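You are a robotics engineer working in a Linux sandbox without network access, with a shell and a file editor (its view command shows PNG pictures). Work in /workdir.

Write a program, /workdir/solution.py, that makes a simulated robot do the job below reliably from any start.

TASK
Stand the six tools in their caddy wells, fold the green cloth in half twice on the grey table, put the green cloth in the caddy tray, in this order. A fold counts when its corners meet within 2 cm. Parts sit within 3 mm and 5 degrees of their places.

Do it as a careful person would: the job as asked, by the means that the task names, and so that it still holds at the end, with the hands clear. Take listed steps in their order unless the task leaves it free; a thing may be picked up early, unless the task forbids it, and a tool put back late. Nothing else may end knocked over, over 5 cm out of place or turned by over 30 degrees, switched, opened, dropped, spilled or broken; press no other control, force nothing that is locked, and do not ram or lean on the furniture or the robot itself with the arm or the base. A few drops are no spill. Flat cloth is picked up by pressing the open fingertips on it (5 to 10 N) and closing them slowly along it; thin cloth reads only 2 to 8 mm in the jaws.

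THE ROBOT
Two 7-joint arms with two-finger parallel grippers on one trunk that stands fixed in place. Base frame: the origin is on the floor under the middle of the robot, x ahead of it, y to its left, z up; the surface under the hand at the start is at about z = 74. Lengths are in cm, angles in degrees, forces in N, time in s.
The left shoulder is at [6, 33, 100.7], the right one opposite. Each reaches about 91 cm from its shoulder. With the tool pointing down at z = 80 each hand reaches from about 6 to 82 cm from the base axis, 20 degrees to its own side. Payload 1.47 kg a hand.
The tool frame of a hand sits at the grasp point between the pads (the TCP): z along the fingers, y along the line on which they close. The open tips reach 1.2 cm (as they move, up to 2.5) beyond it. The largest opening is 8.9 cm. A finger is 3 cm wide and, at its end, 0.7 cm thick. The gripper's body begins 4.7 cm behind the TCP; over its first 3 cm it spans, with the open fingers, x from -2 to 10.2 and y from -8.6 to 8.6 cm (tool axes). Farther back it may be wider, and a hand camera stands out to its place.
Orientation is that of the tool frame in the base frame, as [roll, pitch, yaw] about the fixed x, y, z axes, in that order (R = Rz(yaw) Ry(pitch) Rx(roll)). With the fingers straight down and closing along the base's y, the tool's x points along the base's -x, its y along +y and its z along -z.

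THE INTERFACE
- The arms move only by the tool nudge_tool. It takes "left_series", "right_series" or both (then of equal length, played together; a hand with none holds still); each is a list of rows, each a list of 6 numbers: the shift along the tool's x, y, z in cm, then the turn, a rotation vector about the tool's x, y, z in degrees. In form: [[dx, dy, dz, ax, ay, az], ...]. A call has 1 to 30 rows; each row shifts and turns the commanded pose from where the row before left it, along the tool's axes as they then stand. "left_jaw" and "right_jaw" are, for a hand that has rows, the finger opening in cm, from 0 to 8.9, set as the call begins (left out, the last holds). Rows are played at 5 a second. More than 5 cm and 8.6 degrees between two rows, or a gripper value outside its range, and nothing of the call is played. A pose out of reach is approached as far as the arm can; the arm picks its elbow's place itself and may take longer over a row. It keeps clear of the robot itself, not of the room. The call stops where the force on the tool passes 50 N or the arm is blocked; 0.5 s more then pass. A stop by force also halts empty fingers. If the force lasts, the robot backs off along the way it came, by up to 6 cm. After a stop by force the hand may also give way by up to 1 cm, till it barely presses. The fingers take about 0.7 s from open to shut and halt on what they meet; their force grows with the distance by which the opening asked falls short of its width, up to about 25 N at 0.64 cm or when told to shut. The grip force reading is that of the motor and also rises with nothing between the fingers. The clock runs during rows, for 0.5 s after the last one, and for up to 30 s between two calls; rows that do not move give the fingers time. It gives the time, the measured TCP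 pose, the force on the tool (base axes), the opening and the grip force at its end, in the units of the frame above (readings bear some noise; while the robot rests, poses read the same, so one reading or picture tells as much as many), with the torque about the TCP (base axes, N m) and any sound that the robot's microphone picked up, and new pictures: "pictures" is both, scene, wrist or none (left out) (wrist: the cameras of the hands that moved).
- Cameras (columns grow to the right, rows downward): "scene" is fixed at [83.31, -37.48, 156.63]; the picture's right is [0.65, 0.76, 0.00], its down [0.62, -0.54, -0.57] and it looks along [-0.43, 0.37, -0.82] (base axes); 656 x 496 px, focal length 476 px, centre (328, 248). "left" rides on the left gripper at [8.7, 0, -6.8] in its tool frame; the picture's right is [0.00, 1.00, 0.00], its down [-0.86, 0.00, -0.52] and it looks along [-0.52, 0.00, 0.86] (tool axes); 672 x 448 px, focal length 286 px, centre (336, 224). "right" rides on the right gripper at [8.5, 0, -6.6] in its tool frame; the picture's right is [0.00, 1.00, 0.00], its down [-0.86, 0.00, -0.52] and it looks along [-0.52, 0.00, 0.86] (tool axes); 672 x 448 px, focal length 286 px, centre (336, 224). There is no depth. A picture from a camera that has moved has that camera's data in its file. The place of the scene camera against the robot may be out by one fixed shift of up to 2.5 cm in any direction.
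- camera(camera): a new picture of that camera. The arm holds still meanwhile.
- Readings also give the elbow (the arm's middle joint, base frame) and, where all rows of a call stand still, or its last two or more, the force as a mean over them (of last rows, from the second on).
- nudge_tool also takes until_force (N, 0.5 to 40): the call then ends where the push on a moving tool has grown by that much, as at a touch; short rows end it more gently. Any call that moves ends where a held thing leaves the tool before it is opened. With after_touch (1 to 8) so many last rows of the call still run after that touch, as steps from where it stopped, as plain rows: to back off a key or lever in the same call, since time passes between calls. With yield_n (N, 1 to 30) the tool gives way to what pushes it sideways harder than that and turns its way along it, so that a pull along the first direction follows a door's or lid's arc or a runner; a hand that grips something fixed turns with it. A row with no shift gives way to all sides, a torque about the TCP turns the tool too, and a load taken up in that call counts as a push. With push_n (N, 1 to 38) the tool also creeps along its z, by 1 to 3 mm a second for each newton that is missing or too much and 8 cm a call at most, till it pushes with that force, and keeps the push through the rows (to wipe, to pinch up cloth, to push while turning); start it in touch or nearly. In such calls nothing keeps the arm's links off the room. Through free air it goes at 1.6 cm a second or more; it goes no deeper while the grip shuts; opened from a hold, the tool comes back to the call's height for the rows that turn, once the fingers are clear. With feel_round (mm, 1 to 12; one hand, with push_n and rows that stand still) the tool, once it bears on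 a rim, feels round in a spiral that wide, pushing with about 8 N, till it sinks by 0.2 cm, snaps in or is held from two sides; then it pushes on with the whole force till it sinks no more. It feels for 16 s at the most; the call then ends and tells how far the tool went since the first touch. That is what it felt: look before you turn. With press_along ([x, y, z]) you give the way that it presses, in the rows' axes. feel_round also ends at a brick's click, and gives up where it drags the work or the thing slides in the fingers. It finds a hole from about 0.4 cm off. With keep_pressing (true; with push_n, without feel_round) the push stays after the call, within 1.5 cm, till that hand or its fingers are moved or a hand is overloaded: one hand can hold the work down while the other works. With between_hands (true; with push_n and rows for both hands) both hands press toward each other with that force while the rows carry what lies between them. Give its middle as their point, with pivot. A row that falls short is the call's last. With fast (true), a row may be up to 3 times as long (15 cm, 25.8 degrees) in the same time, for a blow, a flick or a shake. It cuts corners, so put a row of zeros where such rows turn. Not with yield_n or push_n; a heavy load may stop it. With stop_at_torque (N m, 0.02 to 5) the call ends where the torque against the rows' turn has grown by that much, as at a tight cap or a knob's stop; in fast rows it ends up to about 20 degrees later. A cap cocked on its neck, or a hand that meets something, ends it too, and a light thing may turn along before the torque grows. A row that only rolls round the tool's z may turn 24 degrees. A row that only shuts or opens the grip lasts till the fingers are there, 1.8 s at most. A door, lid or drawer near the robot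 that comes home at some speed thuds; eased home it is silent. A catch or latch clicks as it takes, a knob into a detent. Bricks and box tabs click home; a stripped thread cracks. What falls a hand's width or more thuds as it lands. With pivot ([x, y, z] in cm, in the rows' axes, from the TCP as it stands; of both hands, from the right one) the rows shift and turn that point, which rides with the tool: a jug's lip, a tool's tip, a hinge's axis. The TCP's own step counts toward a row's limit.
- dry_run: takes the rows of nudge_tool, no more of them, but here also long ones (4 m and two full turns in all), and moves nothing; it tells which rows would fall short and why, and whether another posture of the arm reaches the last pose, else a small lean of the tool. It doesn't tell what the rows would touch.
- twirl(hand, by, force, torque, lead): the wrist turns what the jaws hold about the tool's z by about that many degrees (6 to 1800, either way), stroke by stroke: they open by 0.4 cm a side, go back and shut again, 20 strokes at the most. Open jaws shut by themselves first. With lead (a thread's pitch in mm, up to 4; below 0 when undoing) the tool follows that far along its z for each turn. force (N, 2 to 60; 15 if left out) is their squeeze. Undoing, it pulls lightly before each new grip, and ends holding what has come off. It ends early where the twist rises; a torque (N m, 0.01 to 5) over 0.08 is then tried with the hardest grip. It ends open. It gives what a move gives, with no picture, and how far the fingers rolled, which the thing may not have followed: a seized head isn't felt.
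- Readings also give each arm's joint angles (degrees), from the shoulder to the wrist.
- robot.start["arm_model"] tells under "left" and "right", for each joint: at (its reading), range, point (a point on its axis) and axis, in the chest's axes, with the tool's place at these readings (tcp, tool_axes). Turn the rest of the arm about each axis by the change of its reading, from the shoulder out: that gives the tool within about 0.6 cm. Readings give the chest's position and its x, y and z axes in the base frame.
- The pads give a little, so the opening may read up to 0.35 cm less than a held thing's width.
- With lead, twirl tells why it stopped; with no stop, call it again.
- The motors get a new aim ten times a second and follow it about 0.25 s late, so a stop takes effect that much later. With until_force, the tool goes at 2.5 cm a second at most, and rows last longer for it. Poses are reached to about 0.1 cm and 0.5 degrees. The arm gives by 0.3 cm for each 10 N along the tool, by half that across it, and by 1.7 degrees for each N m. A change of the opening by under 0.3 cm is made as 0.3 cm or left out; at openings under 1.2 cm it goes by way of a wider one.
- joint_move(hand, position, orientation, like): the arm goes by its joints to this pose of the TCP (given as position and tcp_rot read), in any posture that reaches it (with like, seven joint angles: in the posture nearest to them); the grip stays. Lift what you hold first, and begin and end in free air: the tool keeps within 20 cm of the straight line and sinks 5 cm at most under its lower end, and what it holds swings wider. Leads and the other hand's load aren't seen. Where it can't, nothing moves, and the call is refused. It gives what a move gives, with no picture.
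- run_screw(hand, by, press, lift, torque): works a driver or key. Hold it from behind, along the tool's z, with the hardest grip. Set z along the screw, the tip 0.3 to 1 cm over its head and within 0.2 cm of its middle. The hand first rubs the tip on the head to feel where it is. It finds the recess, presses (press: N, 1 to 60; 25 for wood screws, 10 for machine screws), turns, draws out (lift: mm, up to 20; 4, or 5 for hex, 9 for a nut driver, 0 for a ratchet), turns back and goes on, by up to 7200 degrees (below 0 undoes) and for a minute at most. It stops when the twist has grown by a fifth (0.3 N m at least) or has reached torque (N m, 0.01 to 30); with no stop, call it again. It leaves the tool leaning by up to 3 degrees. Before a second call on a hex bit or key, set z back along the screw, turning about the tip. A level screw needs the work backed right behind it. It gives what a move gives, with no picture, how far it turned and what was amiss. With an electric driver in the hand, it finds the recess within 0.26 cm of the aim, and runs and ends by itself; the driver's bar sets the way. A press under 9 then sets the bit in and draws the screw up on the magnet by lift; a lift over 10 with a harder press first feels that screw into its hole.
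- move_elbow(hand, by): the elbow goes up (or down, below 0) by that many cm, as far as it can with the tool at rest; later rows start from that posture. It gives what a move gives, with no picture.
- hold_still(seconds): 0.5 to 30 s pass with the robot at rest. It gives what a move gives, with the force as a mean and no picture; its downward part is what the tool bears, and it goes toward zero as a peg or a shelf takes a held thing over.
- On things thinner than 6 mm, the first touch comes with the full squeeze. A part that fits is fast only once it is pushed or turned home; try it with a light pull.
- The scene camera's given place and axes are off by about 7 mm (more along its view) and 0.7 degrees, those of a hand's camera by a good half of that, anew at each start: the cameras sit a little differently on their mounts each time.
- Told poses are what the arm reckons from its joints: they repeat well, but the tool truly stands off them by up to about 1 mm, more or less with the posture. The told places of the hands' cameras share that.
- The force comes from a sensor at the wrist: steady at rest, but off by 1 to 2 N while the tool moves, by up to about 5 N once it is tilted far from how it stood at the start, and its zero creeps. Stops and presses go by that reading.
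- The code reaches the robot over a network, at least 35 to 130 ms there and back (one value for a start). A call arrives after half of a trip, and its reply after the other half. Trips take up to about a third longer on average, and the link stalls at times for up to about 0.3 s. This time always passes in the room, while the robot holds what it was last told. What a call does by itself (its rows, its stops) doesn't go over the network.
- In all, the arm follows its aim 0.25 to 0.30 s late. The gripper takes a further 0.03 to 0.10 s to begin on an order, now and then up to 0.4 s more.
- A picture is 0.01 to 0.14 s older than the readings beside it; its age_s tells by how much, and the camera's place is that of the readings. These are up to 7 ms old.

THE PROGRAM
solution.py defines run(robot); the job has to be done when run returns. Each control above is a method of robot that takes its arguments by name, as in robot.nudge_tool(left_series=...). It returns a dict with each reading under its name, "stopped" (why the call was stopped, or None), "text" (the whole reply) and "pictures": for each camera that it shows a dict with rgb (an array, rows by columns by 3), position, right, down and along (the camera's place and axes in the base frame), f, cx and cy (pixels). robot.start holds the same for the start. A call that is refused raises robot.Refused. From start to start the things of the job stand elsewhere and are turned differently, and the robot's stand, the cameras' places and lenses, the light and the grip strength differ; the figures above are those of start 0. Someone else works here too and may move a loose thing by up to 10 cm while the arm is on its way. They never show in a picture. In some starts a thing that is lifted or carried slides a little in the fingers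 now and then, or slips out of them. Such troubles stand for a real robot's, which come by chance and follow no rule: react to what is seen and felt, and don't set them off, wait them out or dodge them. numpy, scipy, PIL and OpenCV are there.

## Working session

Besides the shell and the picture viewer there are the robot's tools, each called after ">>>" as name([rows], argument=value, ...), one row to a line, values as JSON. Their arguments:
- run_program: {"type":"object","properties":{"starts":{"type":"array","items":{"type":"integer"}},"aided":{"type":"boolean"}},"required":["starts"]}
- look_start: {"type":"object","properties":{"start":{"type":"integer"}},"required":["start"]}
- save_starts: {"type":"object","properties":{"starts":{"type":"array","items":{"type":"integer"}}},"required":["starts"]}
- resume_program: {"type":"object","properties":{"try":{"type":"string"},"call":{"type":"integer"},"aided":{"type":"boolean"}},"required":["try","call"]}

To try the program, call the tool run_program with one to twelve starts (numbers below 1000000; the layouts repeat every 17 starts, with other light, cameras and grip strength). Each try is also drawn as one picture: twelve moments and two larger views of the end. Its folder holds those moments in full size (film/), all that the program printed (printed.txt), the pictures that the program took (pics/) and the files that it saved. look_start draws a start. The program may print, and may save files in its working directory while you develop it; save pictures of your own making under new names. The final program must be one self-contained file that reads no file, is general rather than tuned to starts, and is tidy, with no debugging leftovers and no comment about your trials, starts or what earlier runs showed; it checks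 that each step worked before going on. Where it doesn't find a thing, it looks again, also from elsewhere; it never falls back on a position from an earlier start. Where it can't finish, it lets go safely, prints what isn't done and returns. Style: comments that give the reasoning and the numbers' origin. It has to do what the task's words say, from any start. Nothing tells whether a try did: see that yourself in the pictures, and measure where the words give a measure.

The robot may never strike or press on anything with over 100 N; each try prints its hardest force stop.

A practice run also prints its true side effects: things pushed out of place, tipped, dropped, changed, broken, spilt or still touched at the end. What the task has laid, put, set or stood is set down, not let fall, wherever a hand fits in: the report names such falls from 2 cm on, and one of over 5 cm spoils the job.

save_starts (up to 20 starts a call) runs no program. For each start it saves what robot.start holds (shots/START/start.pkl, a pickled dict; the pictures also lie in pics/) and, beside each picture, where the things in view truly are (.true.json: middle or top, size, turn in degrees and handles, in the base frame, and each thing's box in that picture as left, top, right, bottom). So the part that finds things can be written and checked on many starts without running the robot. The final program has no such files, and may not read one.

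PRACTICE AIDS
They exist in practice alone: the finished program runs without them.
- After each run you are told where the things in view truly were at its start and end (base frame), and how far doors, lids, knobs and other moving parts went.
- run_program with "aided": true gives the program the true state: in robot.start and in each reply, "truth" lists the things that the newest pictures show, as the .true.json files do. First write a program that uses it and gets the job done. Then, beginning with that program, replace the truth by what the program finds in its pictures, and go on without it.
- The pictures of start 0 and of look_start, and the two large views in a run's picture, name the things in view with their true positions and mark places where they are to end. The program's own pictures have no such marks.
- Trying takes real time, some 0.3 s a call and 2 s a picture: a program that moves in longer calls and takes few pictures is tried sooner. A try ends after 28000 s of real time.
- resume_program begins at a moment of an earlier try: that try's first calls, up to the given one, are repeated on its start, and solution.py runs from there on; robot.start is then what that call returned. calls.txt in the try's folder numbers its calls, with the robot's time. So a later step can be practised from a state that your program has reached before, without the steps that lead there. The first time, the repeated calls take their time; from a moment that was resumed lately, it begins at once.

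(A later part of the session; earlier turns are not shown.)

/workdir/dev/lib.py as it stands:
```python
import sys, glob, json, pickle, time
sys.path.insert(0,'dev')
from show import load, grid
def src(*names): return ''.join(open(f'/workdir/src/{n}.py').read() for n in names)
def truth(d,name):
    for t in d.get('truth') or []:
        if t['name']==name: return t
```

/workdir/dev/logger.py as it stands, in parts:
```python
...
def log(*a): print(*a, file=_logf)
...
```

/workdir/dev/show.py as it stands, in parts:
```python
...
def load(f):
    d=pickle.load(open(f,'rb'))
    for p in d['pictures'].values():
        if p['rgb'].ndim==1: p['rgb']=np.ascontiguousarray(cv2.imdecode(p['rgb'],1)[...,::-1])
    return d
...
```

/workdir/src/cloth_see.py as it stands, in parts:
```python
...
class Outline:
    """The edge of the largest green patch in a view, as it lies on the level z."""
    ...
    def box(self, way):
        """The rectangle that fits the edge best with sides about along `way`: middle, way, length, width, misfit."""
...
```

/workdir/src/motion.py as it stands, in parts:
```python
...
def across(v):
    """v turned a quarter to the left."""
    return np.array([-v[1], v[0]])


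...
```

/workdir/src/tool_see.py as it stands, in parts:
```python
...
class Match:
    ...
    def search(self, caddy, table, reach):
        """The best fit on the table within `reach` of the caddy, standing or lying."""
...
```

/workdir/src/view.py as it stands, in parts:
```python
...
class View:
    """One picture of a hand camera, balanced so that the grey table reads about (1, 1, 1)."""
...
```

View /workdir/viz/a.png

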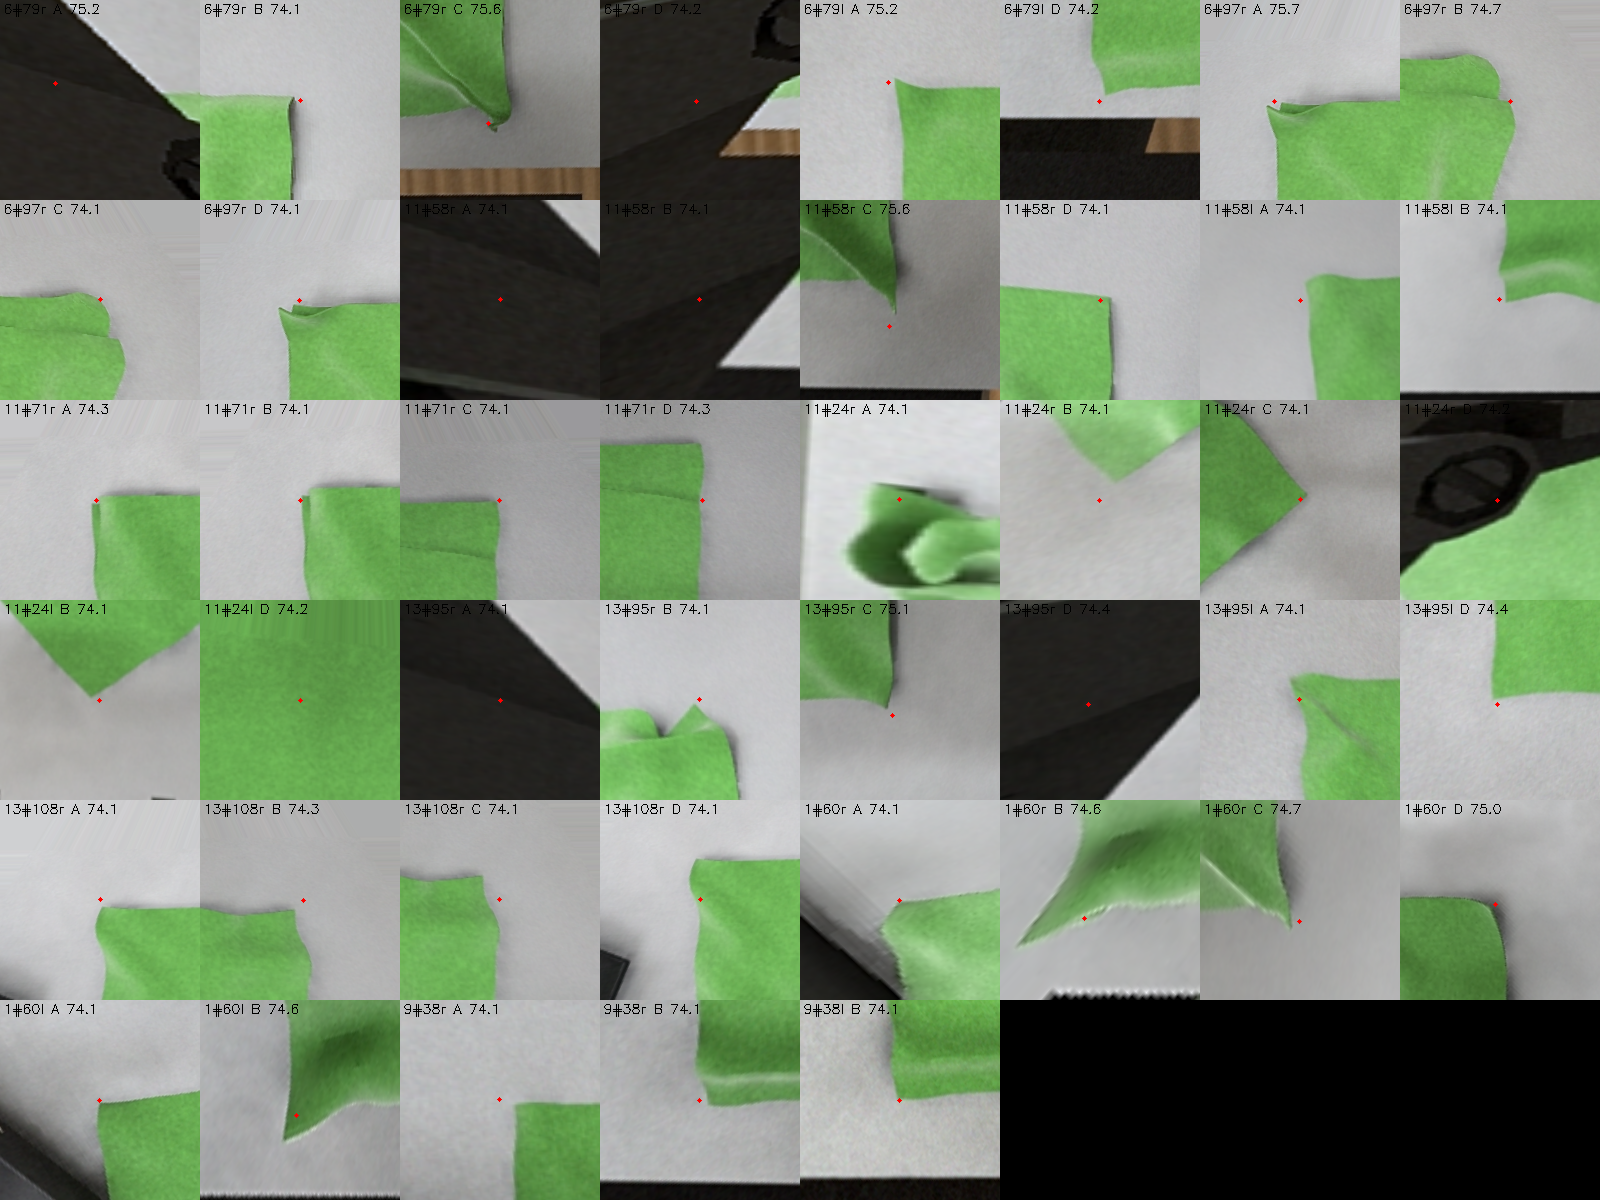

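```bash
cd /workdir && sed -n '/#38 /,/== spread/p' runs/013_start4/log.txt | cut -c1-250 | grep -E '#4[2-9]|STRE|>'; echo; sed -n '/#77 /,/== spread/p' runs/013_start2/log.txt | cut -c1-250 | grep -E '#8[1-7]|STRE|>'; echo; grep -h '      >' runs/013_*/log.txt | cut -c1-60 | sed 's/[0-9]\+/N/g' | sort | uniq -c | sort -rn | head; grep -h '      >' runs/012_*/log.txt runs/013_*/log.txt | grep -o '(row [0-9]*: [a-z ]*' | sed 's/[0-9]\+/N/g' | sort | uniq -c | sort -rn | head
```

```text
  #42 nudge w353 t138.3 push_n=6 left_jaw=0.0 right_jaw=0.0  | l [52.92, -22.66, 74.27, 67.01, -2.29, -5.65] 1 F[0.1, -2.1, 5.7] g0.23 27.1 j7 -60.5 | r [53.87, -48.29, 74.16, -231.8, 0.33, -0.25] 1 F[0.3, 0.8, 5.2] g0.13 0.6 j7 17.0
  #43 nudge w356 t139.3   | l [52.79, -22.5, 74.89, 67.09, -2.52, -5.45] 2 F[-0.3, 0.0, 0.0] g0.23 27.4 j7 -60.3 | r [53.72, -48.36, 75.16, -231.8, 0.11, -0.3] 2 F[-0.2, 0.3, -0.4] g0.08 0.1 j7 17.9
  #44 nudge w375 t143.7   | l [29.97, -25.06, 109.0, 65.07, 2.96, -7.34] 19 F[-0.3, 0.1, -0.1] g0.23 27.1 j7 -41.3 | r [30.07, -49.1, 109.07, -233.8, 0.14, -0.02] 19 F[0.0, 0.1, -0.2] g0.08 0.1 j7 43.8
  #45 nudge w399 t150.3 until_force=2  | r [30.2, -63.89, 109.03, -233.8, 0.16, 0.12] 30 F[-0.3, 0.3, 0.0] g0.08 0.0 j7 24.5
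  #46 nudge w410 t152.8 until_force=2  | r [30.18, -68.81, 109.02, -233.8, 0.16, 0.12] 10 F[0.1, 0.1, 0.0] g0.08 0.0 j7 16.5
STRETCH 43.26581051892207 0.23 0.08 1
  #47 nudge w423 t155.8   | l [55.06, -25.04, 99.06, 64.85, 14.45, -17.05] 12 F[-0.2, -0.1, 0.3] g0.23 26.6 j7 -58.4 | r [54.95, -68.27, 98.82, -233.8, -0.1, 0.3] 12 F[-0.1, 0.0, 0.1] g0.08 0.1 j7 36.6
  #48 nudge w440 t159.6   | l [27.92, -25.02, 75.3, 65.3, -0.22, -0.01] 16 F[-0.1, -0.1, 0.5] g0.23 27.2 j7 -34.5 | r [28.04, -68.42, 75.3, -233.8, 0.02, -0.36] 16 F[0.0, 0.0, 0.0] g0.08 0.1 j7 25.7
  #49 nudge w444 t161.0 left_jaw=3.0 right_jaw=3.0  | l [27.92, -25.01, 75.31, 65.3, -0.27, -0.1] 1 F[-0.3, 0.0, 0.3] g3.04 0.0 j7 -34.5 | r [28.04, -68.42, 75.31, -233.9, 0.02, -0.36] 1 F[-0.1, 0.0, -0.1] g2.96 0.0 j7 25.7

  #81 nudge w761 t249.4 push_n=6 left_jaw=0.0 right_jaw=0.0  | l [24.4, -13.85, 74.12, 138.7, 0.23, -0.2] 1 F[-0.2, 1.2, 6.8] g0.13 1.0 j7 34.4 | r [51.47, -12.65, 74.2, -156.0, 0.38, 0.39] 1 F[-2.1, -0.1, 6.0] g0.29 5.2 j7 -14.1
  #82 nudge w765 t250.5   | l [24.28, -13.67, 75.14, 138.7, 0.08, -0.07] 2 F[-0.5, -0.4, -0.3] g0.08 0.0 j7 33.9 | r [51.36, -12.78, 75.2, -156.0, 0.32, 0.25] 2 F[-0.2, 0.2, -0.1] g0.29 4.6 j7 -13.2
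  #83 nudge w789 t255.6   | l [28.03, -14.1, 108.99, 46.4, -0.0, 0.0] 22 F[-0.3, -0.5, -0.2] g0.08 0.1 j7 -65.9 | r [28.06, -38.88, 109.22, -248.1, -0.13, 0.06] 22 F[0.0, 0.4, -0.7] g0.29 5.4 j7 76.0
  #84 nudge w814 t262.2 until_force=2  | r [28.13, -53.44, 109.18, -248.1, -0.13, 0.06] 30 F[-0.2, 0.0, -0.7] g0.29 5.8 j7 58.3
  #85 nudge w823 t264.7 until_force=2  | r [28.1, -57.86, 109.27, -248.1, -0.13, 0.06] 9 F[0.2, 0.1, -0.6] g0.29 4.9 j7 53.0
STRETCH 43.26168282301574 0.08 0.29 1
  #86 nudge w837 t267.8   | l [52.98, -13.96, 98.94, 46.7, 2.77, -2.61] 12 F[-0.4, -0.1, -0.5] g0.08 0.1 j7 -83.9 | r [53.03, -57.31, 98.89, -248.1, -0.07, -0.35] 12 F[-0.2, 0.1, -0.6] g0.29 4.2 j7 57.7
  #87 nudge w858 t271.7   | l [25.91, -14.05, 75.15, 46.9, -0.07, -0.07] 16 F[-0.1, -0.4, -0.4] g0.08 0.1 j7 -57.4 | r [26.01, -57.23, 75.25, -247.6, -0.04, 0.09] 16 F[0.2, 0.0, -0.3] g0.29 5.0 j7 47.2

      9       > left hand out of reach, approached as far as the arm
      9 (row N: the arm would meet the other arm
```

```bash
cd /workdir && cat >> dev/lib.py <<'E'
import re, numpy as np
def mount_of(run,hand='right'):
    m=np.zeros(6)
    for l in open(run+'/log.txt'):
        if l.startswith('calibrated '+hand): m=np.array(re.findall(r'\[([^\]]*)\]',l)[1].split(),float)
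    return m
def pose_at(run,n,h):
    for l in open(run+'/log.txt'):
        if l.startswith('  #%d '%n): return np.array(eval(re.search(r'\| %s (\[[^\]]*\])'%h,l).group(1)))
E
cat > dev/t_mid.py <<'E'
from lib import *
exec(src('motion','view','caddy','cloth_see'))
np.set_printoptions(precision=2,suppress=True,linewidth=200)
for s,a,b in ((0,64,77),(1,74,87),(11,57,70),(13,94,107),(6,78,96)):
    run=f'runs/013_start{s}'; d=load(f'{run}/r{a:03d}.pkl'); o=Outline(View(d['pictures']['right'],mount_of(run)),74.1)
    c0=np.array(truth(d,'green cloth')['own_corners']); d1=load(f'{run}/r{b:03d}.pkl'); c1=np.array(truth(d1,'green cloth')['own_corners'])
    mid,way,L,W,_=o.box((0,-1)); F=np.array([way,across(way)]); loc=(o.points-mid)@F.T; t=(c0[:,:2]-mid)@F.T
    o1=Outline(View(d1['pictures']['right'],mount_of(run)),74.1); m1,w1,L1,W1,_=o1.box((0,-1)); l1=(o1.points-m1)@np.array([w1,across(w1)]).T
    for side,h in ((-1,'l'),(1,'r')):
        far=np.argmax(t[:,0]*side+t[:,1]); near=np.argmax(t[:,0]*side-t[:,1])
        p=(pose_at(run,a+5,h)[:2]-mid)@F.T
        mis=c1[far,0]-c1[near,0]
        e=[];e1=[]
        for k in (1,-1):
            q=loc[(loc[:,1]*k>10)&(loc[:,0]*side>L/2-11)&(loc[:,0]*side<L/2-2.5)]
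            e.append(np.polyval(np.polyfit(q[:,0],q[:,1],1),side*(L/2-1.3)))
            q=l1[(l1[:,1]*k>5)&(l1[:,0]*side>L1/2-9)&(l1[:,0]*side<L1/2-2)]
            e1.append(np.polyval(np.polyfit(q[:,0],q[:,1],1),side*(L1/2-1.3)))
        print(s,h,'pinch %.2f mis %.2f (dy %.1f) ideal %.2f | by far edge %.2f near %.2f | by true far %.2f near %.2f | folded width %.2f'%(p[1],mis,c1[far,1]-c1[near,1],p[1]+mis/2,e[0]-15.6,e[1]+15.6,t[far,1]-15.45,t[near,1]+15.45,e1[0]-e1[1]))
E
python3 dev/t_mid.py
```

```text
0 l pinch 0.10 mis 0.10 (dy 0.0) ideal 0.15 | by far edge -0.69 near 0.44 | by true far -0.08 near 0.26 | folded width 15.73
0 r pinch 0.06 mis 0.00 (dy 0.0) ideal 0.06 | by far edge -0.07 near 0.19 | by true far 0.21 near 0.29 | folded width 15.92
1 l pinch 0.08 mis -0.30 (dy 0.4) ideal -0.07 | by far edge -1.05 near 0.43 | by true far -1.10 near 0.00 | folded width 15.50
1 r pinch 0.11 mis 0.00 (dy 0.7) ideal 0.11 | by far edge -0.41 near 0.12 | by true far -0.30 near 0.12 | folded width 15.82
11 l pinch -0.04 mis 0.40 (dy -0.5) ideal 0.16 | by far edge -0.22 near 0.70 | by true far -0.12 near 0.37 | folded width 15.90
11 r pinch 0.10 mis -2.90 (dy 0.2) ideal -1.35 | by far edge -1.54 near 0.32 | by true far -1.84 near -0.51 | folded width 17.10
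13 l pinch 0.04 mis 2.40 (dy 0.3) ideal 1.24 | by far edge -0.36 near 0.49 | by true far 0.00 near 0.39 | folded width 16.68
13 r pinch 0.09 mis 1.70 (dy 0.6) ideal 0.94 | by far edge -0.80 near 0.64 | by true far 0.20 near 0.75 | folded width 15.71
6 l pinch 0.05 mis -0.10 (dy -0.6) ideal -0.00 | by far edge 0.02 near 0.16 | by true far 0.06 near -0.10 | folded width 15.78
6 r pinch 0.09 mis -1.90 (dy -0.5) ideal -0.86 | by far edge -0.94 near 0.60 | by true far -0.90 near 0.82 | folded width 15.85
```

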